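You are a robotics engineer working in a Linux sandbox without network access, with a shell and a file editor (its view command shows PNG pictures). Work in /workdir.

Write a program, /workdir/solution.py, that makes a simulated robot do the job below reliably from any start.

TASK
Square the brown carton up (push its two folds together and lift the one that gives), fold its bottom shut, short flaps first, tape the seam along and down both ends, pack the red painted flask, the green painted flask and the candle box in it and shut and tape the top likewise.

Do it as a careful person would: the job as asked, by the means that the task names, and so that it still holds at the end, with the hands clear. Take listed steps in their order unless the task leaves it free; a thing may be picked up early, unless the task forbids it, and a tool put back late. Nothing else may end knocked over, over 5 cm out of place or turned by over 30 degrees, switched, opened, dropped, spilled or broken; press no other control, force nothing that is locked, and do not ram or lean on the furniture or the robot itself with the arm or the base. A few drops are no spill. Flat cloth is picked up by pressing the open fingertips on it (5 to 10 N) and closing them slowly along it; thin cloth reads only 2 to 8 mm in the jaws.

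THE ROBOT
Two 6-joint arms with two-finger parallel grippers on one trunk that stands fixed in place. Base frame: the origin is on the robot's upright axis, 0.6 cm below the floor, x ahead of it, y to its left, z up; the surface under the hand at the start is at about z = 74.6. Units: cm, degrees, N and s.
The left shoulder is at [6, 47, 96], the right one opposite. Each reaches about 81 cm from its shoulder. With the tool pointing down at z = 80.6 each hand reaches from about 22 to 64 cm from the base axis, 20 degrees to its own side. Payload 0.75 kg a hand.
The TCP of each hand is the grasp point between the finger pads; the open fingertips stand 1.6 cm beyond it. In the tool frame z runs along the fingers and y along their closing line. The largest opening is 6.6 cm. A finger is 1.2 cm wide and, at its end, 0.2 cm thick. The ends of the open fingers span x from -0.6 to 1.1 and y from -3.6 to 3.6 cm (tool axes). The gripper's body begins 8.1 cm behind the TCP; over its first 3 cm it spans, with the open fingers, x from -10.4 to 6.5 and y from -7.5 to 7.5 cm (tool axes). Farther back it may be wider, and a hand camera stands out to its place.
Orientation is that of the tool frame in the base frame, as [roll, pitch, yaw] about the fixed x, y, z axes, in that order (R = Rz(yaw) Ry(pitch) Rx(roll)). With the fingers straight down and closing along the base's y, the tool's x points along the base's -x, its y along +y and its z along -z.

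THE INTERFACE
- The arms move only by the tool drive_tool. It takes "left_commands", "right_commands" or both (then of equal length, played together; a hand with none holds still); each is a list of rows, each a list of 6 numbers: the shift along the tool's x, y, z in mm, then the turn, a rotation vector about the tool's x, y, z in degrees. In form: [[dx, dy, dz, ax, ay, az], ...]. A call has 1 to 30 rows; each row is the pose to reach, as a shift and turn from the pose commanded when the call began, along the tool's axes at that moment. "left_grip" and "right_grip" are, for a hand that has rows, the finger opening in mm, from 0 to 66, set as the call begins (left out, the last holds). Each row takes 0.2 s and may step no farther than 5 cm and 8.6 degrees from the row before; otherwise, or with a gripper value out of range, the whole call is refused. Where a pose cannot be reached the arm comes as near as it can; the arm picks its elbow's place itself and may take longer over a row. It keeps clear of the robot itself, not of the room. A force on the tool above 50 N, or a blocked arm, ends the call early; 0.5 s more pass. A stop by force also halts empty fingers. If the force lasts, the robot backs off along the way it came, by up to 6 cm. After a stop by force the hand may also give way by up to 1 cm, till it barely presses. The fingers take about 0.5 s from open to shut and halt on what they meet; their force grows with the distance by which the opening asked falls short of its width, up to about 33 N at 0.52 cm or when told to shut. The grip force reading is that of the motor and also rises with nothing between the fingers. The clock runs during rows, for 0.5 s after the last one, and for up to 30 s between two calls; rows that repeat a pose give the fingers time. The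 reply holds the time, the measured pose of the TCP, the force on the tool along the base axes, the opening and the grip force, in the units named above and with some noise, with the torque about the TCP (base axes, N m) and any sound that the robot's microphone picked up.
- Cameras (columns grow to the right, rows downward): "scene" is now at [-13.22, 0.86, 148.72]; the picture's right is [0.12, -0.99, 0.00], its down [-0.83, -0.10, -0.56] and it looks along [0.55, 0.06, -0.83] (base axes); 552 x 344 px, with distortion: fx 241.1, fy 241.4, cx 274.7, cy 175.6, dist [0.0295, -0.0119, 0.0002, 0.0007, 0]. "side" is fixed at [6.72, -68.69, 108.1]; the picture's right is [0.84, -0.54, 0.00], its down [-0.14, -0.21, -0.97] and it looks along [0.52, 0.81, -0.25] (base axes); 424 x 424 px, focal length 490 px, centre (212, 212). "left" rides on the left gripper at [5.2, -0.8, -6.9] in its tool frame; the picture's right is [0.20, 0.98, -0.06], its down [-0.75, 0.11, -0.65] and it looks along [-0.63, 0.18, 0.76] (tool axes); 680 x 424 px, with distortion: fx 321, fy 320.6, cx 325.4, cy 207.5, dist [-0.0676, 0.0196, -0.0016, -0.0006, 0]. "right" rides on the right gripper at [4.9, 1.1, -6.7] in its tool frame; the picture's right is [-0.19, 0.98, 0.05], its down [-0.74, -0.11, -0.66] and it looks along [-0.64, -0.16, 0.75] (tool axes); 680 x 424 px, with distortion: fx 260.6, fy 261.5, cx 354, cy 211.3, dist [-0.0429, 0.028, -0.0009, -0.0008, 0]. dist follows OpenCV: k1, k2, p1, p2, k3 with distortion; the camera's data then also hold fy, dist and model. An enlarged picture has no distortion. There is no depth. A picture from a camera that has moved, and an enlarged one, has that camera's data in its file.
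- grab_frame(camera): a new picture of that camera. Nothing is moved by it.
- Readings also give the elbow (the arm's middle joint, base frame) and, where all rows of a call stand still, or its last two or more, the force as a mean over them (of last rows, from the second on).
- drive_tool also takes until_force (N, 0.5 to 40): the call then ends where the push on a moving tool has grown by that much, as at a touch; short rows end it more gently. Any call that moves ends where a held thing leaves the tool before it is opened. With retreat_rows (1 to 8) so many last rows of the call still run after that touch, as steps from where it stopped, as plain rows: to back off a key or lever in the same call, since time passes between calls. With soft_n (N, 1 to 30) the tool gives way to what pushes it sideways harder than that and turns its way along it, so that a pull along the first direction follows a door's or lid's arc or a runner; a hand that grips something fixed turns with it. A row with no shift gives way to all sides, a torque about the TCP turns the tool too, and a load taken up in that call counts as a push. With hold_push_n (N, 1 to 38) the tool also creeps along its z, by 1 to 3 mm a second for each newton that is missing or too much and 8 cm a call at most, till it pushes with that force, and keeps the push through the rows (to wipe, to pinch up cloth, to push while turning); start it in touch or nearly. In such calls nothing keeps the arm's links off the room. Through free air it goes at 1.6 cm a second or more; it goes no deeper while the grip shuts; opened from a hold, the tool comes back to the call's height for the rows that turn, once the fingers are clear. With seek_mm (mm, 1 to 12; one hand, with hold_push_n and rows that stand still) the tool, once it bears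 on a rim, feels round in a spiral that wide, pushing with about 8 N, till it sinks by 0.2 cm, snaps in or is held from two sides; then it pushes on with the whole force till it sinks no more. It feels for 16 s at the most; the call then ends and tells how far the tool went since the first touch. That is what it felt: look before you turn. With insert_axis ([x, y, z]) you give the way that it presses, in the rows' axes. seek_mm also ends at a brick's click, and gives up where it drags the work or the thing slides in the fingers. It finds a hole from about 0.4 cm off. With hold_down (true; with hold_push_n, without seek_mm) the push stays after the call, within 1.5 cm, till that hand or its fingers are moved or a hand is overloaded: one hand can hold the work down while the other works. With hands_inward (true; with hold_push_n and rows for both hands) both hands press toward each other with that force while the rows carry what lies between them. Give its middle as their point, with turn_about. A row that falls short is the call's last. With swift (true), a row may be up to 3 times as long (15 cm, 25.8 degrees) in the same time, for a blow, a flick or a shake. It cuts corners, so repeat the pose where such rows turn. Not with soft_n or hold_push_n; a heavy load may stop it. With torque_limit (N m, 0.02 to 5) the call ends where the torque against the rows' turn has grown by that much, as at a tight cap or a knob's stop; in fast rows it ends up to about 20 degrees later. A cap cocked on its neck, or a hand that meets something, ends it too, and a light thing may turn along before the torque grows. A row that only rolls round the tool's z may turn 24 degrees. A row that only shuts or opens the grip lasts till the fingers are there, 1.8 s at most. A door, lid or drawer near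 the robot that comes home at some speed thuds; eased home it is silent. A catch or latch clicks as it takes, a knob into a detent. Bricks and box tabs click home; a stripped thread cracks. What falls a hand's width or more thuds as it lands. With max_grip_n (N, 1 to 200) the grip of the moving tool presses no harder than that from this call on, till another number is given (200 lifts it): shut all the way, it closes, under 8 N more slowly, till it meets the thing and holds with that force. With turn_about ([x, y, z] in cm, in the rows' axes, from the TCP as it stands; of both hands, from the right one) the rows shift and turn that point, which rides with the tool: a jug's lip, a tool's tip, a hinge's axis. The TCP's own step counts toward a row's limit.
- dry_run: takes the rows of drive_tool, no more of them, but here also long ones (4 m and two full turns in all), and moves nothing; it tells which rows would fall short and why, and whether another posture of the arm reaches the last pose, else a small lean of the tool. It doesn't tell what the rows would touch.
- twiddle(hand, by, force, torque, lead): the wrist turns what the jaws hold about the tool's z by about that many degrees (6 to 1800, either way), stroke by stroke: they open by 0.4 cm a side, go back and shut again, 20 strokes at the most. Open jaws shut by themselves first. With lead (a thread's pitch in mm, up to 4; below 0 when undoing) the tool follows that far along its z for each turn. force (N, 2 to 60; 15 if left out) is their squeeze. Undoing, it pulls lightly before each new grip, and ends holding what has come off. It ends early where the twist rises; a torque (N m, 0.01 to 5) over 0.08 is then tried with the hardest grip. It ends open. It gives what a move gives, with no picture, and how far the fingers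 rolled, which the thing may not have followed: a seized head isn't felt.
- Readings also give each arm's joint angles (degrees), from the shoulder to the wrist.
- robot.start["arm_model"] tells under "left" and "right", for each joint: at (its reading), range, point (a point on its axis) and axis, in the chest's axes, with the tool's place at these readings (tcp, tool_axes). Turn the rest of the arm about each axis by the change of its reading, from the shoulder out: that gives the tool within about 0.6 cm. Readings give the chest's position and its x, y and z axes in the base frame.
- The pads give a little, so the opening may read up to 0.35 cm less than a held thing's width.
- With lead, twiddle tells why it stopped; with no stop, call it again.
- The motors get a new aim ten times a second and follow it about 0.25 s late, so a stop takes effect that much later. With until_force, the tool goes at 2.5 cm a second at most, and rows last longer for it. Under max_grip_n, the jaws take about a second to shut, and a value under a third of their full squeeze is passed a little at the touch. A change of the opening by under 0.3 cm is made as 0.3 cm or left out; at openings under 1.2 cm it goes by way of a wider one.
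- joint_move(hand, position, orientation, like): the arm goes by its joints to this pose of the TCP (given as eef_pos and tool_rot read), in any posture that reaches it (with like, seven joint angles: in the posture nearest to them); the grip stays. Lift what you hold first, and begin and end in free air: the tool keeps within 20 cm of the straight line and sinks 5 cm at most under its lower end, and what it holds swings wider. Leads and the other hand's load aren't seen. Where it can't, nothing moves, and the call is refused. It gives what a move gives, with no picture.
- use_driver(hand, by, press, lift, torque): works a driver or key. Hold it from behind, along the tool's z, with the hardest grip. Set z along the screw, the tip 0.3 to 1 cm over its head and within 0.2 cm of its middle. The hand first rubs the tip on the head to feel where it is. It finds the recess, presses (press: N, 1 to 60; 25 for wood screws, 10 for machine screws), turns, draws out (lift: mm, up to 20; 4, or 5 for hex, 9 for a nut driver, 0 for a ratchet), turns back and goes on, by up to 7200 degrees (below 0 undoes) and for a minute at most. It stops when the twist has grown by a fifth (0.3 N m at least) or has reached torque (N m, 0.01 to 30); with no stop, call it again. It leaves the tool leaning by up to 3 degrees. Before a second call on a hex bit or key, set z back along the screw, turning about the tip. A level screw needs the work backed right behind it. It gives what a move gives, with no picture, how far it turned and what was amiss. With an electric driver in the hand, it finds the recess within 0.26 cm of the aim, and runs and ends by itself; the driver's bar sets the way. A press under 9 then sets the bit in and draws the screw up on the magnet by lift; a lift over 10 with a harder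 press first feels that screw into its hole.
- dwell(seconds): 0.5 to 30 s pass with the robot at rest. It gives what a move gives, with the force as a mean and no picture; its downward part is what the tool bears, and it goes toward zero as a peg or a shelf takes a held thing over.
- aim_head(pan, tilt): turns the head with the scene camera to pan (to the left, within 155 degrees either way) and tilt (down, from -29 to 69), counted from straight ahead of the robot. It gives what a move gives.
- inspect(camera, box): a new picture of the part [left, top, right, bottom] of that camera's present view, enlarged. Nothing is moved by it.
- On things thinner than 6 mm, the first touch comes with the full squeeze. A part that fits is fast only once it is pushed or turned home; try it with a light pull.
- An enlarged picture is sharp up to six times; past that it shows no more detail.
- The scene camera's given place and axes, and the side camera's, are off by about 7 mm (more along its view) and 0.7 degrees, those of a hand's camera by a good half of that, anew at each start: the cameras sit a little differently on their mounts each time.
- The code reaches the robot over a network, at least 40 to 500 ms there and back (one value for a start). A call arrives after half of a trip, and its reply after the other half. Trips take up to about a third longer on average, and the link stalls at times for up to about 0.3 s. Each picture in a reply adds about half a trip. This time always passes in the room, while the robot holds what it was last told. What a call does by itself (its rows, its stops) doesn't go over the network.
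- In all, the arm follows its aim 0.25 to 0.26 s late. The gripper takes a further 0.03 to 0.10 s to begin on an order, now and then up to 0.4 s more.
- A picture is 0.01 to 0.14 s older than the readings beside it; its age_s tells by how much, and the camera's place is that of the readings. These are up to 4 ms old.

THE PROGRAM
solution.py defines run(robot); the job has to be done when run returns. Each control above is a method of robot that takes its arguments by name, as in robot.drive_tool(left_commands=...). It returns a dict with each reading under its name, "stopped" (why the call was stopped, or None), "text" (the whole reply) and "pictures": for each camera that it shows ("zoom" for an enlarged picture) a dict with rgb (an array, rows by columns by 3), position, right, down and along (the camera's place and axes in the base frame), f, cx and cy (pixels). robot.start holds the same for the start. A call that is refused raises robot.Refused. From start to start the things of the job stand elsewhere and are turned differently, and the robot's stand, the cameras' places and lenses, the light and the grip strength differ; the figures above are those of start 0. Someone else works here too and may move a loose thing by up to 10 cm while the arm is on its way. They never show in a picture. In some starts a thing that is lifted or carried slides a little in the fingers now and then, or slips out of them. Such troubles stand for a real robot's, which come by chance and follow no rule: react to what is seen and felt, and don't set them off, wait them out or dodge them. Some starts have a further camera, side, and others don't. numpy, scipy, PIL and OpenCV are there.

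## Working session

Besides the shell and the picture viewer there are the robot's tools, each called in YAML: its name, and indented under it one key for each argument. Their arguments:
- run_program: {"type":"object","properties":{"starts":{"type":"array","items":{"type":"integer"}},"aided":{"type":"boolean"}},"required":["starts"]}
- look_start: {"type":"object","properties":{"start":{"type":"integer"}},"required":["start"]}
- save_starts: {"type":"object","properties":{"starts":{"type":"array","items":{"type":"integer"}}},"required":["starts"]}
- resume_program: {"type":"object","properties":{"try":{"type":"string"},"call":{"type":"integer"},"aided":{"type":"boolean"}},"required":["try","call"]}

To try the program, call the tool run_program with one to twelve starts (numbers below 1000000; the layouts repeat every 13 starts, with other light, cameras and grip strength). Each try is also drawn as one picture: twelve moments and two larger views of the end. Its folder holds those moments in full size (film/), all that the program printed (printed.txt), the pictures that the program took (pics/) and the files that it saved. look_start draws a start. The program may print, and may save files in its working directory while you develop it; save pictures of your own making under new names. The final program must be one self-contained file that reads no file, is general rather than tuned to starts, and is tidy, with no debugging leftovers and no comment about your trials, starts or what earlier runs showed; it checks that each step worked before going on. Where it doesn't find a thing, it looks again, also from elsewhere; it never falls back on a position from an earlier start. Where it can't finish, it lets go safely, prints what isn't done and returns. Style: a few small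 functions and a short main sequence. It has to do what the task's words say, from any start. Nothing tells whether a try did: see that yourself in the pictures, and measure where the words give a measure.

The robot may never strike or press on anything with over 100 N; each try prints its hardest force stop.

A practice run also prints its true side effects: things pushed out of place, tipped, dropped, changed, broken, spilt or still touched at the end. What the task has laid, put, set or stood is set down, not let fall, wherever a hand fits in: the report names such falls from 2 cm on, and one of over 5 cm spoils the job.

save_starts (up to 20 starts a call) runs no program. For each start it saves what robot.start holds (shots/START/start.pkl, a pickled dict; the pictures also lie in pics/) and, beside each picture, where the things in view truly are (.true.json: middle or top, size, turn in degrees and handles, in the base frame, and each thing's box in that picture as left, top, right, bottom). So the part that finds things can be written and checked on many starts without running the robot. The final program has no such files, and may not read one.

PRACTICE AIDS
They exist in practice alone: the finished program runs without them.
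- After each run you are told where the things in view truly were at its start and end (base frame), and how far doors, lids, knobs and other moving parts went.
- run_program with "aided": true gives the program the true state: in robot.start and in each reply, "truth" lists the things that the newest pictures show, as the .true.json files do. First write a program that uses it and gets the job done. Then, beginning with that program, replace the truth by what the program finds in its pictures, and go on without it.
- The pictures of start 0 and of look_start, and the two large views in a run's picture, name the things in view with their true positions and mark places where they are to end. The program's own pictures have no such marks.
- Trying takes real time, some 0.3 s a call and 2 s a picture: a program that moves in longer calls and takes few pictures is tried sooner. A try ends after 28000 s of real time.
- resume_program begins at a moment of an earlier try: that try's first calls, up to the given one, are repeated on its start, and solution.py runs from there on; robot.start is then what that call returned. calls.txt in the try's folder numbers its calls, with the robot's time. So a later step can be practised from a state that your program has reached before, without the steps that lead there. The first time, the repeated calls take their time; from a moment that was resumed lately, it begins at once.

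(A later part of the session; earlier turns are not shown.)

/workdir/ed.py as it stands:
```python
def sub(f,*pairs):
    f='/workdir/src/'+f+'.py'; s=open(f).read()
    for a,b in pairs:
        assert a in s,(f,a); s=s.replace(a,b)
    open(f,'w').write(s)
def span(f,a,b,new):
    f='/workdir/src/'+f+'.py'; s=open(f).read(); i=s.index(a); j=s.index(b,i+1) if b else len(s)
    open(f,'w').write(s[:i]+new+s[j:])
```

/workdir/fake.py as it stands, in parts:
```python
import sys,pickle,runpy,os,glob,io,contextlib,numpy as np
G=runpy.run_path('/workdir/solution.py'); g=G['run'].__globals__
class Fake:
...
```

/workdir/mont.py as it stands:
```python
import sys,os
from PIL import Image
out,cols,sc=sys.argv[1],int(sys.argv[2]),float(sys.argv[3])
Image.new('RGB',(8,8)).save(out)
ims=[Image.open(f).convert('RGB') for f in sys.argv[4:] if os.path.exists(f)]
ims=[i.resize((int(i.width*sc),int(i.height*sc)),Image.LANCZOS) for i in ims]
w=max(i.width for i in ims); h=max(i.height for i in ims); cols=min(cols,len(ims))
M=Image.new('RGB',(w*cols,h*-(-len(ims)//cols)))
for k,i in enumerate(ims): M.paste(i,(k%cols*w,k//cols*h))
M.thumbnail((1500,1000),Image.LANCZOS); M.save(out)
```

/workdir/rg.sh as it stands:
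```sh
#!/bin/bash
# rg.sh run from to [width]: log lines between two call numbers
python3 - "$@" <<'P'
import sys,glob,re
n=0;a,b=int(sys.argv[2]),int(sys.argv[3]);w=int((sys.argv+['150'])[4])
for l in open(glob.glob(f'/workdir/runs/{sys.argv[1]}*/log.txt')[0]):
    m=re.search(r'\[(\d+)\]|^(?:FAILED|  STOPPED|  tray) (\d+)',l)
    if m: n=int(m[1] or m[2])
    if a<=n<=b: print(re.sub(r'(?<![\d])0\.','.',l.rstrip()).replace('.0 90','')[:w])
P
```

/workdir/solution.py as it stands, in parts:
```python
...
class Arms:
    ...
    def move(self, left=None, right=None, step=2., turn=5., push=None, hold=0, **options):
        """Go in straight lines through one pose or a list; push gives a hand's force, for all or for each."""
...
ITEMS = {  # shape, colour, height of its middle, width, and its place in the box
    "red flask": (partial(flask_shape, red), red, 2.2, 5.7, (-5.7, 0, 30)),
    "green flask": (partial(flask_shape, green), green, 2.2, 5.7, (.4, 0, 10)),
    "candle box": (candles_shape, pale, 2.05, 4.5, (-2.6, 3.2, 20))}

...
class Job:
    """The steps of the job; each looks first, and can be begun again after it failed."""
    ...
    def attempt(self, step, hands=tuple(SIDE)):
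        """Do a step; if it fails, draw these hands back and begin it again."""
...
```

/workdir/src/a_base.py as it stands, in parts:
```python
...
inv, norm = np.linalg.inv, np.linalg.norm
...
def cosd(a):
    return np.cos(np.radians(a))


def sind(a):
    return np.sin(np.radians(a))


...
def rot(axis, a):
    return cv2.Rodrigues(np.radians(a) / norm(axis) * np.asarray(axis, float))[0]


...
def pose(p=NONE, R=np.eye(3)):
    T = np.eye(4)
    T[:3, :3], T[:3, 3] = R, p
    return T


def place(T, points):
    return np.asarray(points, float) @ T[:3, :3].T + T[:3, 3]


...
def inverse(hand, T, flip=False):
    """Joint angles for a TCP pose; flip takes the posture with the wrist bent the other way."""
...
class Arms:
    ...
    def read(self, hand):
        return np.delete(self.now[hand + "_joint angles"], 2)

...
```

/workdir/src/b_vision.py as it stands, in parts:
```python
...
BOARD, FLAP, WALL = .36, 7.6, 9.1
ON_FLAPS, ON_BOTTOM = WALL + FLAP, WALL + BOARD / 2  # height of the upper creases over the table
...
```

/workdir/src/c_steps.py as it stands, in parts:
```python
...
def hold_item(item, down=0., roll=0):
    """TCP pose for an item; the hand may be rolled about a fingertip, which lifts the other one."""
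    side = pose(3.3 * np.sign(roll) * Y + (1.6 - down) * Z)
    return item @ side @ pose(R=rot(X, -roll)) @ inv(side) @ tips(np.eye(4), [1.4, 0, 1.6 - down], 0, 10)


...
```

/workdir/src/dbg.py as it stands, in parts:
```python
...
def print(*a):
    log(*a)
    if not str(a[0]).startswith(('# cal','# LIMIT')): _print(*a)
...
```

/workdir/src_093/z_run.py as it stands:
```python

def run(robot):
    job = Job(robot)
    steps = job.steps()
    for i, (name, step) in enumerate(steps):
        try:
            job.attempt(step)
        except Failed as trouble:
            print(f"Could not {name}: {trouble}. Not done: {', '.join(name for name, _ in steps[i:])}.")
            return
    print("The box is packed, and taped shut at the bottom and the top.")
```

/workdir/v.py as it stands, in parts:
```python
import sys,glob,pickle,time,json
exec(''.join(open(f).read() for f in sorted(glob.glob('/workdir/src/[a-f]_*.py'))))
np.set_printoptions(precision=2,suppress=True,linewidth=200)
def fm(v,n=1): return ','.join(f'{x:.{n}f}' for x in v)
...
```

View /workdir/runs/094_start21/film.png

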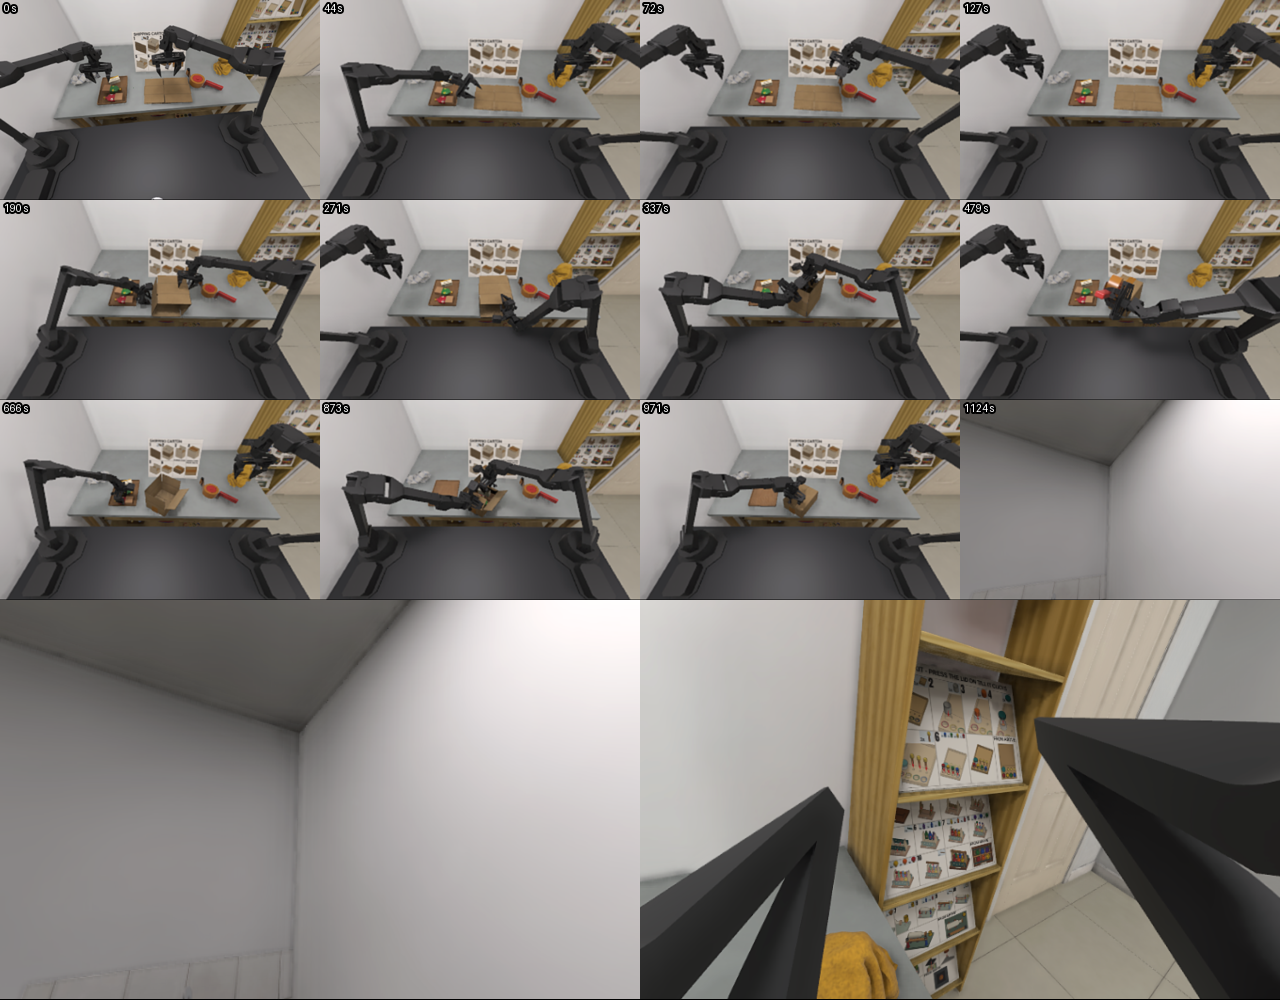

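```bash
cd /workdir && ./rg.sh 094_start21 270 420 150 | grep -E "^(above|half in|down|out|  items|# inside|# area)" ; f=$(grep -E "^# inside" runs/094_start21/log.txt | sed -E 's/.*\[([0-9]+)\].*/\1/' | tail -3); python3 mont.py /tmp/a.png 4 .45 $(for n in $f; do ls runs/094_start21/d0${n}s.jpg; done | tail -2) $(for s in 23 26; do n=$(grep -E "^# inside" runs/094_start$s/log.txt | sed -E 's/.*\[([0-9]+)\].*/\1/' | tail -1); ls runs/094_start$s/d0${n}s.jpg; done)
```

```text
# inside [274] 41.7,-3.3,83.4 147 (90,-51,0,0) s.00
  items red 14.8,-23.9,-7.4 29 0; gre 8.7,-29.6,-7.4 24 0; can .8,-34.1,-7.5 54 0;
# area 0 0 0
above in 1.3,.1,1.4 tilt 47 low 20.1 [299] l-.1,.0,.1
half in [301] C 46.0,2.6,78.6 -33 l.0,.3,.1
down [303] C 46.2,2.5,78.6 -33 l.2,-.2,.6
out [307] C 46.0,3.0,78.6 -33 l-.0,.0,-.5
# inside [310] 41.7,-3.3,83.4 147 (90,-51,0,0) s.00
  items red -5.7,-.3,-7.1 6 0; gre 8.8,-29.5,-7.4 24 0; can 1.0,-33.9,-7.5 54 0;
# area 23 0 2
# inside [316] 41.5,-3.3,83.4 147 (90,-51,0,0) s.00
  items red -5.9,-.4,-7.1 6 0; gre 8.9,-29.5,-7.4 24 0; can 1.1,-34.1,-7.5 54 0;
# area 24 0 2
above in 1.5,.3,.9 tilt 46 low 20.1 [339] l-.1,-.3,-.2
half in [341] l-.0,-.0,-.2
down [343] C 46.5,2.4,78.6 -34 l.2,-.7,1.4
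out [347] C 46.2,3.0,78.6 -34 t-1,0,-1,-53 l-.0,-.1,-.1
# inside [350] 41.5,-3.3,83.4 147 (90,-51,0,0) s.00
  items red -6.2,-.5,-7.2 4 4; gre .1,-.2,-6.3 -1 25; can 1.1,-34.1,-7.5 54 0;
# area 20 27 3
# inside [356] 41.5,-3.1,83.4 145 (90,-51,0,0) s.00
  items red -6.2,-.5,-7.2 6 4; gre .0,-.1,-6.3 1 25; can 1.7,-33.9,-7.5 56 0;
# area 19 28 3
above in 1.4,.1,1.1 tilt 47 low 21.6 [377] l-.1,-.1,.4
half in [379] l-.0,-.3,.7
down [381] C 46.4,2.8,78.6 -34 l.3,-.5,1.7
out [385] C 45.8,3.9,78.6 -35 l.1,.1,-.4
# inside [388] 41.5,-3.1,83.4 145 (90,-51,0,0) s.00
  items red -5.5,-.9,-7.2 4 4; gre .9,-.6,-6.4 -1 25; can -5.1,-2.0,-3.6 8 90;
# area 1 27 32
```

View /tmp/a.png

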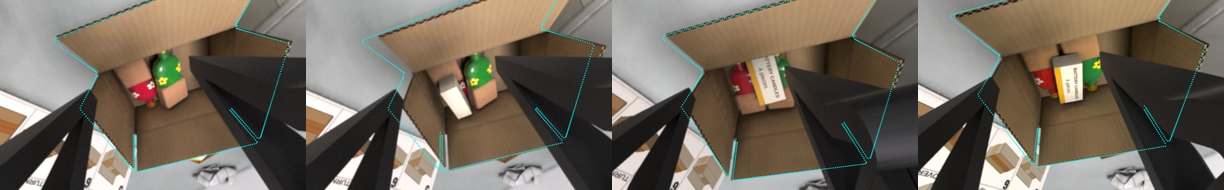

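```bash
cd /workdir && cat > /tmp/r.py <<'E'
exec(open('/workdir/v.py').read())
for x,y,az in (41,-3.3,146),(43,-5,140),(39,-2,152),(43,-2,152),(39,-5,140):
  box=pose([x,y,83.3],rot(Z,az))
  def at(s, z, roll, aside=0.):
        height = z + 1.6 * cosd(roll) + 2.3 * sind(roll) - ON_BOTTOM + 2 * BOARD
        return hold_item(box @ pose([s, aside, height], rot(Y, roll) @ rot(Z, 90)), 2.2)
  for s,roll in (.4,10),(1.2,5):
    print(x,y,az,s,roll,[fm(inverse('left',at(s,z,roll)),0) for z in (4.3,0)],fm(place(inv(box)@at(s,0,roll),[[0,7.5,-9.8],[0,-7.5,-9.8]])[:,0]))
E
python3 /tmp/r.py; grep -h "# confirm" runs/09[0-4]*/log.txt | awk '{split($3,a,","); d=sqrt(a[1]^2+a[2]^2); if (d>.5||$4<.45) print}' | head -20; grep -h "^# gun" runs/094*/log.txt | awk '{print $4}' | tr '\n' ' '
```

```text
41 -3.3 146 0.4 10 ['54,54,51,7,63,-73', '54,57,52,7,58,-74'] -5.1,9.6
41 -3.3 146 1.2 5 ['54,56,45,8,70,-73', '54,60,47,8,65,-73'] -5.3,9.6
43 -5 140 0.4 10 ['53,63,32,8,73,-79', '53,66,34,8,68,-80'] -5.1,9.6
43 -5 140 1.2 5 ['53,73,13,9,87,-77', '53,73,21,9,79,-78'] -5.3,9.6
39 -2 152 0.4 10 ['56,48,62,5,57,-65', '56,52,63,5,52,-66'] -5.1,9.6
39 -2 152 1.2 5 ['55,50,58,7,63,-66', '55,54,59,8,58,-67'] -5.3,9.6
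43 -2 152 0.4 10 ['52,54,51,6,62,-68', '52,58,52,6,57,-69'] -5.1,9.6
43 -2 152 1.2 5 ['52,57,45,8,70,-68', '52,60,47,8,65,-69'] -5.3,9.6
39 -5 140 0.4 10 ['57,55,49,8,64,-77', '57,58,50,8,59,-78'] -5.1,9.6
39 -5 140 1.2 5 ['56,58,43,9,72,-76', '56,61,45,9,67,-77'] -5.3,9.6
# confirm 0.1,0.1 0.22
# confirm -0.2,-0.0 0.29
# confirm 0.0,0.2 0.40
# confirm -0.0,0.0 0.40
# confirm 0.0,0.1 0.27
# confirm -0.6,0.0 0.22
# confirm -0.0,0.1 0.44
# confirm -0.3,0.0 0.33
# confirm -0.3,0.1 0.34
# confirm -0.0,0.0 0.42
# confirm -0.4,0.1 0.22
# confirm 0.0,0.1 0.32
# confirm -0.3,0.1 0.30
# confirm -11.5,4.6 0.16
# confirm -0.2,0.1 0.37
# confirm -0.1,0.5 0.26
# confirm -11.5,4.6 0.16
0.71,0.68 1.00,0.65 0.69,0.43 0.77,0.67 0.97,0.73 0.47,0.57 1.00,0.76 1.00,0.72 0.55,0.56 0.81,0.75 1.00,0.78 0.73,0.63 0.81,0.67 0.83,0.70 0.43,0.56 0.77,0.63 0.97,0.74 0.63,0.54 0.90,0.71 1.00,0.72 0.68,0.66 0.76,0.75 1.00,0.77 0.82,0.67 0.90,0.65 1.00,0.69 0.55,0.58 0.70,0.69 1.00,0.73 0.72,0.63 0.94,0.65 0.90,0.68 0.34,0.60 0.80,0.60 0.93,0.76 0.55,0.64 
```

```bash
cd /workdir && cat > /tmp/e.py <<'E'
exec(open('/workdir/ed.py').read())
sub('d_job',('(.4, 0, 10)','(1.1, 0, 8)'),('(-5.7, 0, 30)','(-5.8, 0, 30)'),('(-2.6, 3.2, 20)','(-2.3, 3.2, 20)'))
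span('z_run','def run',None,'''def run(robot):
    job = Job(robot)
    steps = job.steps()
    for i, (name, step) in enumerate(steps):
        try:
            job.attempt(step)
        except Failed as trouble:
            print(f"Could not {name}: {trouble}. Not done: {', '.join(name for name, _ in steps[i:])}.")
            return
    print("The box is packed, and taped shut at the bottom and the top.")
''')
E
python3 /tmp/e.py; cat > tidy.py <<'E'
# tidy build of solution.py: src/[a-f]_*.py + z_run.py without the debugging lines
import glob,re,ast,builtins,sys
s=''.join(open(f).read() for f in sorted(glob.glob('/workdir/src/[a-f]_*.py'))+['/workdir/src/z_run.py'])
s=re.sub(r"(?m)^ +(dbg|seen|log|mark|items_in|failed)\(.*\n",'',s)
s=re.sub(r"(?m)^ +print\('# .*\n",'',s)
s=re.sub(r"steps\(arms, (.*)\)\n",r"arms.move(left=\1, step=.5, turn=3.)\n",s)
t=ast.parse(s); used=[n.id for n in ast.walk(t) if isinstance(n,ast.Name) and isinstance(n.ctx,ast.Load)]
made={n.id for n in ast.walk(t) if isinstance(n,ast.Name) and isinstance(n.ctx,ast.Store)}|{n.name for n in ast.walk(t) if isinstance(n,(ast.FunctionDef,ast.ClassDef,ast.ExceptHandler))}|{n.arg for n in ast.walk(t) if isinstance(n,ast.arg)}|{n.asname or n.name for n in ast.walk(t) if isinstance(n,ast.alias)}
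attrs={n.attr for n in ast.walk(t) if isinstance(n,ast.Attribute)}
print('undefined',set(used)-made-set(dir(builtins)),'unused',made-set(used)-attrs,'lines',s.count('\n'),'long',[i+1 for i,l in enumerate(s.split('\n')) if len(l)>120])
open(sys.argv[1] if sys.argv[1:] else '/workdir/solution.py','w').write(s)
E
python3 tidy.py
```

```text
undefined set() unused {'g', '_', '__init__', 'run'} lines 1369 long [511, 614, 801, 934, 935, 1004]
```

run_program:
  starts: [104,105,106,107,108,109,110,113]

```text
start 104: the program ran to its end; ended at 1021 s after 429 calls; force stops 0; side effects: none; picture: runs/095_start104/film.png
truly, at the start (base frame, cm): brown carton middle [48.3, -3.0, 74.8], turned -82.0 degrees; red painted flask middle [40.5, 32.4, 76.7], turned 63.0 degrees; brown carton inside top [44.4, -3.6, 82.4], turned -82.0 degrees; green painted flask middle [48.3, 29.0, 76.7], turned 78.0 degrees; candle box middle [54.5, 25.6, 76.5], turned 77.0 degrees; brown carton left bottom flap middle [40.1, -1.6, 75.4], turned to 0.0 degrees (shut 90.0, open 0.0); brown carton front bottom flap middle [40.0, -4.2, 74.8], turned to 0.0 degrees (shut 90.0, open 0.0); brown carton left wall middle [48.0, -0.6, 75.4], turned to 2.0 degrees (shut 90.0, open 0.0); brown carton back bottom flap middle [42.0, -19.0, 75.7], turned to 0.0 degrees (shut 90.0, open 0.0); brown carton right bottom flap middle [42.8, -21.5, 75.0], turned to -0.0 degrees (shut 90.0, open 0.0); brown carton back wall middle [50.3, -17.9, 75.7], turned to 178.0 degrees (shut 90.0, open 0.0); order tray middle [47.7, 27.6, 75.4], turned -113.0 degrees; brown carton left top flap middle [55.9, 0.5, 75.4], turned to 0.0 degrees (shut 90.0, open 0.0); brown carton right wall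 middle [50.7, -20.4, 75.0], turned to 2.0 degrees (shut 90.0, open 0.0); brown carton front top flap middle [56.6, -1.9, 74.8], turned to 0.0 degrees (shut 90.0, open 0.0); brown carton back top flap middle [58.7, -16.8, 75.7], turned to 0.0 degrees (shut 90.0, open 0.0)
truly, at the end (base frame, cm): brown carton middle [46.0, 3.3, 79.3], turned -36.0 degrees; red painted flask middle [46.4, -7.2, 76.9], turned 53.0 degrees; brown carton inside top [41.4, -2.9, 75.4], turned -36.0 degrees; green painted flask middle [40.4, -2.1, 76.8], turned 60.0 degrees; candle box middle [44.2, -3.8, 79.7], turned 51.0 degrees; red tape gun middle [50.7, -40.5, 77.5], turned -39.0 degrees; order tray middle [46.9, 27.6, 75.4], turned -113.0 degrees; brown carton back top flap middle [39.1, -6.0, 83.9], turned to 90.3 degrees (shut 90.0, open 0.0); brown carton back wall middle [36.9, -9.1, 79.3], turned to 90.0 degrees (shut 90.0, open 0.0); brown carton right top flap middle [46.6, -6.6, 83.5], turned to 90.0 degrees (shut 90.0, open 0.0)
truly, parts that move: brown carton left bottom flap turns from 90 (shut) to 0 (open) degrees: 0 at the start, 0 to 96.3 on the way, 89.7 at the end; brown carton front bottom flap turns from 90 (shut) to 0 (open) degrees: 0 at the start, -1.1 to 90.5 on the way, 90 at the end; brown carton left wall turns from 90 (shut) to 0 (open) degrees: 2 at the start, 2 to 135 on the way, 90 at the end; brown carton back bottom flap turns from 90 (shut) to 0 (open) degrees: 0 at the start, -1.8 to 90.3 on the way, 90 at the end; brown carton right bottom flap turns from 90 (shut) to 0 (open) degrees: -0 at the start, -0.1 to 108.7 on the way, 89.7 at the end; brown carton back wall turns from 90 (shut) to 0 (open) degrees: 178 at the start, 45 to 178 on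 the way, 90 at the end; brown carton left top flap turns from 90 (shut) to 0 (open) degrees: 0 at the start, -2.6 to 105.9 on the way, 90 at the end; brown carton right wall turns from 90 (shut) to 0 (open) degrees: 2 at the start, 2 to 135 on the way, 90 at the end
The box is packed, and taped shut at the bottom and the top.

start 105: the program ran to its end; ended at 1121 s after 434 calls; force stops 0; side effects: none; picture: runs/095_start105/film.png
truly, at the start (base frame, cm): brown carton middle [40.1, -3.1, 74.6], turned -102.0 degrees; red painted flask middle [46.1, 19.7, 76.5], turned -88.0 degrees; brown carton inside top [36.3, -2.3, 82.2], turned -102.0 degrees; green painted flask middle [38.2, 21.5, 76.5], turned -91.0 degrees; candle box middle [54.5, 23.8, 76.3], turned 78.0 degrees; order tray middle [46.8, 20.5, 75.2], turned -86.0 degrees; brown carton back bottom flap middle [28.8, -16.0, 75.5], turned to 0.0 degrees (shut 90.0, open 0.0); brown carton right bottom flap middle [28.6, -18.5, 74.8], turned to -0.0 degrees (shut 90.0, open 0.0); brown carton front bottom flap middle [32.0, -1.3, 74.6], turned to 0.0 degrees (shut 90.0, open 0.0); brown carton left bottom flap middle [32.9, 1.1, 75.2], turned to 0.0 degrees (shut 90.0, open 0.0); brown carton back wall middle [36.9, -17.8, 75.5], turned to 178.0 degrees (shut 90.0, open 0.0); brown carton right wall middle [36.4, -20.2, 74.8], turned to 2.0 degrees (shut 90.0, open 0.0); brown carton left wall middle [40.7, -0.7, 75.2], turned to 2.0 degrees (shut 90.0, open 0.0); brown carton back top flap middle [45.1, -19.5, 75.5], turned to 0.0 degrees (shut 90.0, open 0.0); brown carton left top flap middle [48.5, -2.4, 75.2], turned to 0.0 degrees (shut 90.0, open 0.0); brown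 carton front top flap middle [48.3, -4.9, 74.6], turned to 0.0 degrees (shut 90.0, open 0.0)
truly, at the end (base frame, cm): brown carton middle [45.3, 3.5, 79.1], turned -36.0 degrees; red painted flask middle [46.1, -6.3, 76.7], turned -133.0 degrees; brown carton inside top [40.8, -2.7, 75.2], turned -36.0 degrees; green painted flask middle [40.5, -1.9, 76.5], turned -116.0 degrees; candle box middle [42.2, -5.0, 79.3], turned 53.0 degrees; red tape gun middle [37.9, -42.9, 77.3], turned -58.0 degrees; order tray middle [46.8, 20.5, 75.2], turned -85.0 degrees; brown carton back top flap middle [38.8, -6.0, 83.7], turned to 90.3 degrees (shut 90.0, open 0.0); brown carton back wall middle [36.6, -9.1, 79.1], turned to 91.7 degrees (shut 90.0, open 0.0); brown carton right top flap middle [46.0, -6.6, 83.3], turned to 90.0 degrees (shut 90.0, open 0.0)
truly, parts that move: brown carton back bottom flap turns from 90 (shut) to 0 (open) degrees: 0 at the start, -5.1 to 90.3 on the way, 90 at the end; brown carton right bottom flap turns from 90 (shut) to 0 (open) degrees: -0 at the start, -0.8 to 105.2 on the way, 89.7 at the end; brown carton front bottom flap turns from 90 (shut) to 0 (open) degrees: 0 at the start, -1 to 90.3 on the way, 90 at the end; brown carton left bottom flap turns from 90 (shut) to 0 (open) degrees: 0 at the start, 0 to 95.3 on the way, 89.7 at the end; brown carton back wall turns from 90 (shut) to 0 (open) degrees: 178 at the start, 45 to 178 on the way, 91.7 at the end; brown carton right wall turns from 90 (shut) to 0 (open) degrees: 2 at the start, 2 to 135 on the way, 88.3 at the end; brown carton left wall turns from 90 (shut) to 0 (open) degrees: 2 at the start, 2 to 135 on the way, 88.3 at the end; brown carton back top flap turns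 from 90 (shut) to 0 (open) degrees: 0 at the start, -100.4 to 90.3 on the way, 90.3 at the end
The box is packed, and taped shut at the bottom and the top.

start 106: the program ran to its end; ended at 1544 s after 672 calls; force stops 0; side effects: none; picture: runs/095_start106/film.png
truly, at the start (base frame, cm): brown carton middle [45.2, -2.2, 75.1], turned -90.0 degrees; red painted flask middle [49.3, 22.9, 77.1], turned 73.0 degrees; brown carton inside top [41.2, -2.1, 82.8], turned -90.0 degrees; green painted flask middle [41.1, 27.8, 77.1], turned -84.0 degrees; candle box middle [57.5, 23.0, 77.0], turned -122.0 degrees; brown carton back bottom flap middle [36.7, -17.1, 76.0], turned to 0.0 degrees (shut 90.0, open 0.0); brown carton front bottom flap middle [36.8, -2.1, 75.1], turned to 0.0 degrees (shut 90.0, open 0.0); brown carton left bottom flap middle [37.2, 0.4, 75.8], turned to 0.0 degrees (shut 90.0, open 0.0); brown carton back wall middle [45.1, -17.1, 76.0], turned to 178.0 degrees (shut 90.0, open 0.0); brown carton left wall middle [45.2, 0.4, 75.8], turned to 2.0 degrees (shut 90.0, open 0.0); brown carton back top flap middle [53.5, -17.2, 76.0], turned to 0.0 degrees (shut 90.0, open 0.0); brown carton left top flap middle [53.2, 0.3, 75.8], turned to 0.0 degrees (shut 90.0, open 0.0); brown carton front top flap middle [53.6, -2.2, 75.1], turned to 0.0 degrees (shut 90.0, open 0.0); order tray middle [49.0, 24.3, 75.8], turned -99.0 degrees; red tape gun middle [47.0, -41.7, 77.8], turned -9.0 degrees
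truly, at the end (base frame, cm): brown carton middle [45.4, 1.2, 87.1], turned 145.0 degrees; red painted flask middle [49.3, 22.9, 77.1], turned 73.0 degrees; brown carton inside top [41.0, -5.1, 91.0], turned 145.0 degrees; green painted flask middle [41.1, 27.8, 77.1], turned -84.0 degrees; candle box middle [57.5, 23.0, 77.0], turned -122.0 degrees; brown carton back wall middle [36.1, -11.0, 87.1], turned to 92.6 degrees (shut 90.0, open 0.0); red tape gun middle [49.3, -41.9, 77.8], turned 8.0 degrees; brown carton back bottom flap middle [38.2, -7.9, 91.6], turned to 90.3 degrees (shut 90.0, open 0.0); brown carton left bottom flap middle [46.0, -8.4, 91.3], turned to 90.0 degrees (shut 90.0, open 0.0); brown carton left wall middle [49.1, -10.7, 87.1], turned to 87.4 degrees (shut 90.0, open 0.0); order tray middle [49.0, 24.3, 75.8], turned -99.0 degrees; brown carton back top flap middle [36.1, -10.9, 78.7], turned to 1.8 degrees (shut 90.0, open 0.0); brown carton right bottom flap middle [35.4, -1.4, 91.3], turned to 90.0 degrees (shut 90.0, open 0.0); brown carton front bottom flap middle [43.2, -1.9, 91.6], turned to 90.3 degrees (shut 90.0, open 0.0); brown carton left top flap middle [49.1, -10.7, 79.1], turned to 0.0 degrees (shut 90.0, open 0.0); brown carton right wall middle [32.3, 0.9, 87.1], turned to 87.4 degrees (shut 90.0, open 0.0)
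truly, parts that move: brown carton back bottom flap turns from 90 (shut) to 0 (open) degrees: 0 at the start, -1.8 to 90.3 on the way, 90.3 at the end; brown carton front bottom flap turns from 90 (shut) to 0 (open) degrees: 0 at the start, -1.3 to 90.5 on the way, 90.3 at the end; brown carton left bottom flap turns from 90 (shut) to 0 (open) degrees: 0 at the start, 0 to 94.8 on the way, 90 at the end; brown carton back wall turns from 90 (shut) to 0 (open) degrees: 178 at the start, 45 to 178 on the way, 92.6 at the end; brown carton left wall turns from 90 (shut) to 0 (open) degrees: 2 at the start, 2 to 135 on the way, 87.4 at the end; brown carton back top flap turns from 90 (shut) to 0 (open) degrees: 0 at the start, 0 to 5.9 on the way, 1.8 at the end; brown carton left top flap turns from 90 (shut) to 0 (open) degrees: 0 at the start, 0 to 0 on the way, 0 at the end; brown carton front top flap turns from 90 (shut) to 0 (open) degrees: 0 at the start, -4.8 to 1.3 on the way, -0.7 at the end
Could not shut and tape the bottom: the tape did not stick. Not done: shut and tape the bottom, turn it over, pack the red flask, pack the green flask, pack the candle box, shut and tape the top.

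start 107: the program ran to its end; ended at 1170 s after 493 calls; force stops 3, the hardest at 66 N; side effects: none; picture: runs/095_start107/film.png
truly, at the start (base frame, cm): red painted flask middle [43.4, 27.8, 75.6], turned 83.0 degrees; brown carton inside top [33.1, -1.8, 81.4], turned -70.0 degrees; green painted flask middle [35.7, 29.8, 75.6], turned 89.0 degrees; candle box middle [51.8, 26.7, 75.6], turned 76.0 degrees; brown carton left wall middle [35.9, 2.0, 74.4], turned to 2.0 degrees (shut 90.0, open 0.0); brown carton left bottom flap middle [28.4, -0.8, 74.4], turned to 0.0 degrees (shut 90.0, open 0.0); brown carton left top flap middle [43.4, 4.7, 74.4], turned to 0.0 degrees (shut 90.0, open 0.0); brown carton front bottom flap middle [28.9, -3.3, 73.7], turned to 0.0 degrees (shut 90.0, open 0.0); brown carton front top flap middle [44.6, 2.5, 73.7], turned to 0.0 degrees (shut 90.0, open 0.0); brown carton back wall middle [41.9, -14.5, 74.6], turned to 178.0 degrees (shut 90.0, open 0.0); brown carton back bottom flap middle [34.1, -17.4, 74.6], turned to 0.0 degrees (shut 90.0, open 0.0); brown carton back top flap middle [49.8, -11.6, 74.6], turned to 0.0 degrees (shut 90.0, open 0.0); brown carton right wall middle [42.8, -16.9, 74.0], turned to 2.0 degrees (shut 90.0, open 0.0); brown carton right bottom flap middle [35.3, -19.6, 74.0], turned to -0.0 degrees (shut 90.0, open 0.0); brown carton right top flap middle [50.3, -14.1, 74.0], turned to -0.0 degrees (shut 90.0, open 0.0); order tray middle [42.5, 28.7, 74.4], turned -101.0 degrees
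truly, at the end (base frame, cm): brown carton middle [45.5, 3.6, 78.3], turned -38.0 degrees; red painted flask middle [45.9, -6.2, 75.8], turned -133.0 degrees; brown carton inside top [40.7, -2.4, 74.3], turned -38.0 degrees; green painted flask middle [40.6, -1.6, 75.7], turned -124.0 degrees; candle box middle [42.4, -4.6, 78.7], turned 59.0 degrees; order tray middle [42.4, 28.7, 74.4], turned -101.0 degrees; red tape gun middle [49.7, -36.8, 76.4], turned -44.0 degrees; checked cloth middle [53.4, 55.9, 75.6], its own corners [[60.2, 56.7, 76.6], [60.1, 49.0, 73.7], [60.4, 51.1, 76.4], [47.7, 66.0, 73.6]], 22% lying open; brown carton back top flap middle [38.8, -5.9, 82.8], turned to 90.3 degrees (shut 90.0, open 0.0); brown carton back wall middle [36.4, -8.8, 78.3], turned to 92.4 degrees (shut 90.0, open 0.0); brown carton right top flap middle [45.8, -6.7, 82.4], turned to 90.0 degrees (shut 90.0, open 0.0)
truly, parts that move: brown carton left wall turns from 90 (shut) to 0 (open) degrees: 2 at the start, 2 to 135 on the way, 87.6 at the end; brown carton left bottom flap turns from 90 (shut) to 0 (open) degrees: 0 at the start, -0.7 to 95.9 on the way, 89.7 at the end; brown carton left top flap turns from 90 (shut) to 0 (open) degrees: 0 at the start, -2.7 to 108.3 on the way, 90 at the end; brown carton front bottom flap turns from 90 (shut) to 0 (open) degrees: 0 at the start, -0.9 to 90.5 on the way, 90 at the end; brown carton front top flap turns from 90 (shut) to 0 (open) degrees: 0 at the start, -2.7 to 90.5 on the way, 90.3 at the end; brown carton back wall turns from 90 (shut) to 0 (open) degrees: 178 at the start, 45 to 178 on the way, 92.4 at the end; brown carton back bottom flap turns from 90 (shut) to 0 (open) degrees: 0 at the start,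 -4.5 to 90.3 on the way, 90 at the end; brown carton back top flap turns from 90 (shut) to 0 (open) degrees: 0 at the start, -100.7 to 90.3 on the way, 90.3 at the end
The box is packed, and taped shut at the bottom and the top.

start 108: the program ran to its end; ended at 1185 s after 428 calls; force stops 0; side effects: none; picture: runs/095_start108/film.png
truly, at the start (base frame, cm): brown carton middle [39.0, -6.2, 73.9], turned -105.0 degrees; red painted flask middle [34.0, 25.3, 75.7], turned 82.0 degrees; brown carton inside top [35.1, -5.2, 81.6], turned -105.0 degrees; green painted flask middle [41.3, 22.8, 75.7], turned -95.0 degrees; candle box middle [48.1, 21.1, 75.9], turned 86.0 degrees; brown carton left bottom flap middle [31.9, -1.7, 74.6], turned to 0.0 degrees (shut 90.0, open 0.0); brown carton left wall middle [39.6, -3.8, 74.6], turned to 2.0 degrees (shut 90.0, open 0.0); brown carton front bottom flap middle [30.9, -4.1, 73.9], turned to 0.0 degrees (shut 90.0, open 0.0); brown carton back bottom flap middle [27.0, -18.6, 74.8], turned to 0.0 degrees (shut 90.0, open 0.0); brown carton back wall middle [35.2, -20.7, 74.8], turned to 178.0 degrees (shut 90.0, open 0.0); order tray middle [41.4, 21.7, 74.6], turned -103.0 degrees; brown carton left top flap middle [47.3, -5.8, 74.6], turned to 0.0 degrees (shut 90.0, open 0.0); brown carton front top flap middle [47.1, -8.3, 73.9], turned to 0.0 degrees (shut 90.0, open 0.0); brown carton back top flap middle [43.3, -22.8, 74.8], turned to 0.0 degrees (shut 90.0, open 0.0); checked cloth middle [58.3, 49.1, 75.8], its own corners [[65.0, 49.1, 76.8], [64.2, 41.5, 73.9], [64.7, 43.5, 76.6], [53.6, 59.7, 73.8]], 22% lying open; red tape gun middle [41.9, -43.5, 76.6], turned -44.0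 degrees
truly, at the end (base frame, cm): brown carton middle [44.4, 4.4, 78.5], turned -36.0 degrees; red painted flask middle [46.0, -5.3, 75.9], turned -117.0 degrees; brown carton inside top [39.9, -1.9, 74.5], turned -36.0 degrees; green painted flask middle [39.6, -0.9, 75.8], turned -133.0 degrees; candle box middle [40.3, -5.2, 78.0], turned 51.0 degrees; red tape gun middle [43.2, -43.8, 76.6], turned -44.0 degrees; order tray middle [41.4, 21.7, 74.6], turned -103.0 degrees; checked cloth middle [58.3, 49.1, 75.8], its own corners [[65.0, 49.1, 76.8], [64.2, 41.5, 73.9], [64.7, 43.5, 76.6], [53.6, 59.7, 73.8]], 22% lying open; brown carton back top flap middle [38.0, -5.3, 83.0], turned to 90.3 degrees (shut 90.0, open 0.0); brown carton back wall middle [35.8, -8.4, 78.5], turned to 92.0 degrees (shut 90.0, open 0.0)
truly, parts that move: brown carton left bottom flap turns from 90 (shut) to 0 (open) degrees: 0 at the start, 0 to 95.8 on the way, 89.7 at the end; brown carton left wall turns from 90 (shut) to 0 (open) degrees: 2 at the start, 2 to 135 on the way, 88 at the end; brown carton front bottom flap turns from 90 (shut) to 0 (open) degrees: 0 at the start, -1 to 90.5 on the way, 90 at the end; brown carton back bottom flap turns from 90 (shut) to 0 (open) degrees: 0 at the start, -1.5 to 90.3 on the way, 90 at the end; brown carton back wall turns from 90 (shut) to 0 (open) degrees: 178 at the start, 45 to 178 on the way, 92 at the end; brown carton left top flap turns from 90 (shut) to 0 (open) degrees: 0 at the start, -1.4 to 107.8 on the way, 90 at the end; brown carton front top flap turns from 90 (shut) to 0 (open) degrees: 0 at the start, -2 to 90.4 on the way, 90.3 at the end; brown carton back top flap turns from 90 (shut) to 0 (open) degrees: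 0 at the start, -99.5 to 90.3 on the way, 90.3 at the end
The box is packed, and taped shut at the bottom and the top.

start 109: the program ran to its end; ended at 1027 s after 430 calls; force stops 0; side effects: none; picture: runs/095_start109/film.png
truly, at the start (base frame, cm): brown carton middle [47.4, 0.3, 75.0], turned -85.0 degrees; red painted flask middle [43.1, 28.6, 76.9], turned 75.0 degrees; brown carton inside top [43.5, 0.0, 82.7], turned -85.0 degrees; green painted flask middle [51.6, 26.0, 76.9], turned 78.0 degrees; candle box middle [60.5, 27.0, 76.8], turned -13.0 degrees; brown carton back bottom flap middle [40.5, -15.4, 75.9], turned to 0.0 degrees (shut 90.0, open 0.0); brown carton right bottom flap middle [41.1, -17.8, 75.3], turned to -0.0 degrees (shut 90.0, open 0.0); brown carton front bottom flap middle [39.1, -0.4, 75.0], turned to 0.0 degrees (shut 90.0, open 0.0); brown carton left bottom flap middle [39.2, 2.1, 75.7], turned to 0.0 degrees (shut 90.0, open 0.0); brown carton back wall middle [48.8, -14.6, 75.9], turned to 178.0 degrees (shut 90.0, open 0.0); order tray middle [52.5, 26.0, 75.7], turned -92.0 degrees; brown carton right wall middle [49.1, -17.1, 75.3], turned to 2.0 degrees (shut 90.0, open 0.0); brown carton left wall middle [47.2, 2.8, 75.7], turned to 2.0 degrees (shut 90.0, open 0.0); brown carton back top flap middle [57.2, -13.8, 75.9], turned to 0.0 degrees (shut 90.0, open 0.0); brown carton left top flap middle [55.1, 3.6, 75.7], turned to 0.0 degrees (shut 90.0, open 0.0); brown carton front top flap middle [55.8, 1.1, 75.0], turned to 0.0 degrees (shut 90.0, open 0.0)
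truly, at the end (base frame, cm): brown carton middle [46.0, 3.3, 79.6], turned -34.0 degrees; red painted flask middle [46.5, -6.0, 77.1], turned 67.0 degrees; brown carton inside top [41.7, -3.1, 75.6], turned -34.0 degrees; green painted flask middle [55.7, 24.5, 76.9], turned 80.0 degrees; candle box middle [63.2, 26.2, 76.8], turned -9.0 degrees; brown carton back top flap middle [35.7, -11.9, 86.5], turned to -51.3 degrees (shut 90.0, open 0.0); red tape gun middle [50.8, -39.0, 77.7], turned 8.0 degrees; brown carton right top flap middle [50.1, -8.8, 87.6], turned to 0.0 degrees (shut 90.0, open 0.0); brown carton back wall middle [37.4, -9.4, 79.6], turned to 90.1 degrees (shut 90.0, open 0.0); brown carton left top flap middle [33.3, 2.7, 87.6], turned to -0.0 degrees (shut 90.0, open 0.0); order tray middle [54.3, 24.9, 75.7], turned -92.0 degrees; brown carton front top flap middle [46.0, 3.3, 88.0], turned to -0.1 degrees (shut 90.0, open 0.0)
truly, parts that move: brown carton back bottom flap turns from 90 (shut) to 0 (open) degrees: 0 at the start, -1.8 to 90.3 on the way, 90.2 at the end; brown carton right bottom flap turns from 90 (shut) to 0 (open) degrees: -0 at the start, -0.1 to 106.3 on the way, 89.8 at the end; brown carton front bottom flap turns from 90 (shut) to 0 (open) degrees: 0 at the start, -0.4 to 90.6 on the way, 90.2 at the end; brown carton left bottom flap turns from 90 (shut) to 0 (open) degrees: 0 at the start, 0 to 94.6 on the way, 89.8 at the end; brown carton back wall turns from 90 (shut) to 0 (open) degrees: 178 at the start, 45 to 178 on the way, 90.1 at the end; brown carton right wall turns from 90 (shut) to 0 (open) degrees: 2 at the start, 2 to 135 on the way, 89.9 at the end; brown carton left wall turns from 90 (shut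) to 0 (open) degrees: 2 at the start, 2 to 135 on the way, 89.9 at the end; brown carton back top flap turns from 90 (shut) to 0 (open) degrees: 0 at the start, -100.3 to 4.3 on the way, -51.3 at the end
Could not pack the green flask: the place is out of reach. Not done: pack the green flask, pack the candle box, shut and tape the top.

start 110: the program ran to its end; ended at 1242 s after 466 calls; force stops 0; side effects: none; picture: runs/095_start110/film.png
truly, at the start (base frame, cm): brown carton middle [41.9, -7.6, 74.7], turned -68.0 degrees; red painted flask middle [51.0, 27.0, 76.7], turned 68.0 degrees; brown carton inside top [38.2, -9.1, 82.4], turned -68.0 degrees; green painted flask middle [42.5, 28.6, 76.7], turned -96.0 degrees; candle box middle [57.7, 25.7, 76.6], turned 85.0 degrees; brown carton left bottom flap middle [33.5, -8.3, 75.4], turned to 0.0 degrees (shut 90.0, open 0.0); brown carton left wall middle [40.9, -5.3, 75.4], turned to 2.0 degrees (shut 90.0, open 0.0); brown carton front bottom flap middle [34.1, -10.8, 74.7], turned to 0.0 degrees (shut 90.0, open 0.0); brown carton left top flap middle [48.3, -2.3, 75.4], turned to 0.0 degrees (shut 90.0, open 0.0); brown carton front top flap middle [49.6, -4.5, 74.7], turned to 0.0 degrees (shut 90.0, open 0.0); order tray middle [50.0, 25.6, 75.4], turned -101.0 degrees; brown carton back bottom flap middle [39.6, -24.7, 75.6], turned to 0.0 degrees (shut 90.0, open 0.0); brown carton back wall middle [47.4, -21.6, 75.6], turned to 178.0 degrees (shut 90.0, open 0.0); brown carton right bottom flap middle [40.9, -26.9, 75.0], turned to -0.0 degrees (shut 90.0, open 0.0); brown carton right wall middle [48.4, -23.9, 75.0], turned to 2.0 degrees (shut 90.0, open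 0.0); brown carton back top flap middle [55.2, -18.5, 75.6], turned to 0.0 degrees (shut 90.0, open 0.0)
truly, at the end (base frame, cm): brown carton middle [44.6, 3.6, 79.3], turned -35.0 degrees; red painted flask middle [45.9, -6.3, 76.9], turned 56.0 degrees; brown carton inside top [40.2, -2.7, 75.3], turned -35.0 degrees; green painted flask middle [39.6, -1.8, 76.6], turned 59.0 degrees; candle box middle [42.7, -2.9, 79.7], turned 49.0 degrees; red tape gun middle [45.1, -41.6, 77.4], turned -54.0 degrees; order tray middle [51.5, 26.2, 75.4], turned -102.0 degrees; brown carton back top flap middle [37.7, -5.6, 83.9], turned to 88.4 degrees (shut 90.0, open 0.0); brown carton back wall middle [35.5, -8.8, 79.3], turned to 88.5 degrees (shut 90.0, open 0.0); brown carton right top flap middle [45.3, -6.1, 83.5], turned to 89.6 degrees (shut 90.0, open 0.0)
truly, parts that move: brown carton left bottom flap turns from 90 (shut) to 0 (open) degrees: 0 at the start, 0 to 96.1 on the way, 89.7 at the end; brown carton left wall turns from 90 (shut) to 0 (open) degrees: 2 at the start, 2 to 135 on the way, 91.5 at the end; brown carton front bottom flap turns from 90 (shut) to 0 (open) degrees: 0 at the start, 0 to 90.5 on the way, 90 at the end; brown carton left top flap turns from 90 (shut) to 0 (open) degrees: 0 at the start, -0.9 to 106.5 on the way, 89.6 at the end; brown carton front top flap turns from 90 (shut) to 0 (open) degrees: 0 at the start, -1.8 to 90.6 on the way, 89.1 at the end; brown carton back bottom flap turns from 90 (shut) to 0 (open) degrees: 0 at the start, -1.8 to 90.3 on the way, 90 at the end; brown carton back wall turns from 90 (shut) to 0 (open) degrees: 178 at the start, 45 to 178 on the way, 88.5 at the end; brown carton right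 bottom flap turns from 90 (shut) to 0 (open) degrees: -0 at the start, -0.1 to 106.8 on the way, 89.7 at the end
The box is packed, and taped shut at the bottom and the top.

start 113: the program ran to its end; ended at 1809 s after 776 calls; force stops 0; side effects: none; picture: runs/095_start113/film.png
truly, at the start (base frame, cm): brown carton middle [41.9, -3.5, 74.5], turned -82.0 degrees; red painted flask middle [43.5, 27.5, 76.5], turned 88.0 degrees; brown carton inside top [38.0, -4.1, 82.2], turned -82.0 degrees; green painted flask middle [35.9, 26.5, 76.5], turned -108.0 degrees; candle box middle [50.1, 26.5, 76.4], turned -93.0 degrees; brown carton left bottom flap middle [33.6, -2.1, 75.2], turned to 0.0 degrees (shut 90.0, open 0.0); brown carton front bottom flap middle [33.6, -4.6, 74.5], turned to 0.0 degrees (shut 90.0, open 0.0); brown carton back bottom flap middle [35.6, -19.5, 75.4], turned to 0.0 degrees (shut 90.0, open 0.0); brown carton left wall middle [41.5, -1.0, 75.2], turned to 2.0 degrees (shut 90.0, open 0.0); brown carton back wall middle [43.9, -18.4, 75.4], turned to 178.0 degrees (shut 90.0, open 0.0); brown carton left top flap middle [49.5, 0.0, 75.2], turned to 0.0 degrees (shut 90.0, open 0.0); brown carton front top flap middle [50.2, -2.4, 74.5], turned to 0.0 degrees (shut 90.0, open 0.0); order tray middle [43.5, 27.5, 75.2], turned -92.0 degrees; brown carton back top flap middle [52.2, -17.3, 75.4], turned to 0.0 degrees (shut 90.0, open 0.0); red tape gun middle [46.7, -40.4, 77.2], turned 6.0 degrees
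truly, at the end (base frame, cm): brown carton middle [45.5, 3.1, 79.1], turned -35.0 degrees; red painted flask middle [46.3, -6.6, 76.7], turned 61.0 degrees; brown carton inside top [41.1, -3.2, 75.1], turned -35.0 degrees; green painted flask middle [40.6, -2.3, 76.6], turned 60.0 degrees; candle box middle [43.5, -4.0, 79.7], turned -128.0 degrees; red tape gun middle [46.0, -40.6, 77.2], turned 22.0 degrees; order tray middle [43.5, 27.4, 75.2], turned -91.0 degrees; checked cloth middle [56.9, 52.9, 76.4], its own corners [[63.7, 53.4, 77.4], [63.5, 45.8, 74.5], [63.8, 47.8, 77.2], [51.4, 63.0, 74.4]], 22% lying open; brown carton back top flap middle [39.3, -6.6, 83.6], turned to 90.3 degrees (shut 90.0, open 0.0); brown carton back wall middle [37.1, -9.7, 79.1], turned to 91.6 degrees (shut 90.0, open 0.0); brown carton right top flap middle [46.5, -7.0, 83.3], turned to 90.0 degrees (shut 90.0, open 0.0)
truly, parts that move: brown carton left bottom flap turns from 90 (shut) to 0 (open) degrees: 0 at the start, 0 to 94.6 on the way, 89.7 at the end; brown carton front bottom flap turns from 90 (shut) to 0 (open) degrees: 0 at the start, -2.1 to 90.5 on the way, 90 at the end; brown carton back bottom flap turns from 90 (shut) to 0 (open) degrees: 0 at the start, -1.8 to 90.3 on the way, 90 at the end; brown carton left wall turns from 90 (shut) to 0 (open) degrees: 2 at the start, 2 to 135 on the way, 88.4 at the end; brown carton back wall turns from 90 (shut) to 0 (open) degrees: 178 at the start, 45 to 178 on the way, 91.6 at the end; brown carton left top flap turns from 90 (shut) to 0 (open) degrees: 0 at the start, -3.6 to 108.1 on the way, 90 at the end; brown carton front top flap turns from 90 (shut) to 0 (open) degrees: 0 at the start, -3.8 to 90.5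 on the way, 90.3 at the end; brown carton back top flap turns from 90 (shut) to 0 (open) degrees: 0 at the start, -98.9 to 90.3 on the way, 90.3 at the end
The box is packed, and taped shut at the bottom and the top.
```

```bash
cd /workdir; cp solution.py sol_095.py; ls runs/095_start106; sed -n '160,163p' runs/095_start106/calls.txt | cut -c1-400; ls runs/095_start106/pics | wc -l; ls runs/095_start106/pics | sed -n '60,75p' | tr '\n' ' '; ls runs/095_start110/pics | grep png | tail -14 | tr '\n' ' '
```

```text
calls.txt
film
film.png
pics
printed.txt
solution.py
160 373.7 s drive_tool
161 374.6 s drive_tool
162 376.4 s drive_tool
163 378.8 s drive_tool
282
073_zoom.png 074_zoom.json 074_zoom.png 084_zoom.json 084_zoom.png 085_zoom.json 085_zoom.png 086_zoom.json 086_zoom.png 096_zoom.json 096_zoom.png 097_zoom.json 097_zoom.png 098_zoom.json 098_zoom.png 107_zoom.json 449_zoom.png 450_zoom.png 451_zoom.png 453_zoom.png 462_zoom.png 463_zoom.png 465_zoom.png 471_zoom.png 478_zoom.png 496_zoom.png 517_zoom.png 518_zoom.png 519_zoom.png 521_right.png 
```

```bash
cd /workdir && ls runs/095_start106/pics | grep png | sed 's/_zoom.png//' | tail -112 | tr '\n' ' '; echo; echo; ls runs/095_start113/pics | grep png | sed 's/_zoom.png//; s/_right.png/r/' | tail -n +36| tr '\n' ' '; p=runs/095_start110/pics; python3 mont.py /tmp/a.png 4 .55 $p/{463,471,478,496,519}_zoom.png $p/521_right.png $(ls runs/095_start106/pics/*_zoom.png | tail -2)
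```

```text
073 074 084 085 086 096 097 098 107 108 109 119 120 121 137 138 156 157 170 171 209 210 211 212 214 221 228 233 239 258 279 280 281 284_right.png 286 287 306 307 308 309 311 317 324 330 335 340 356 357 376 377 378 379 381 387 393 400 418 440 441 442 444_right.png 446 447 465 466 467 468 470 476 483 488 493 498 513 514 532 533 534 535 537 543 549 554 559 565 579 580 598 599 600 601 603 609 615 622 639 661 662 663 665_right.png 667 668 686 687 688 689 691 697 703 708 713 718 

102 121 122 135 136 175 176 177 178 181 187 197 217 239 240 241 243r 245 246 265 266 267 268 270 277 286 305 327 328 329 331r 333 334 352 353 354 355 357 364 372 391 412 413 414 416r 427 428 446 447 448 449 451 458 468 485 506 507 508 510r 512 513 531 532 533 534 536 543 552 569 591 592 593 595r 597 598 599 614 615 616 617 618 631 632 634r 636 637 638 639 640 641 647 648 649 650 651 652 654 673r 675 676 678r 680 681 682 683 685 705r 707 708 710r 712 713 715 733r 735 736 773 774 775 776 778 785 793 810 831 832 833 835r 
```

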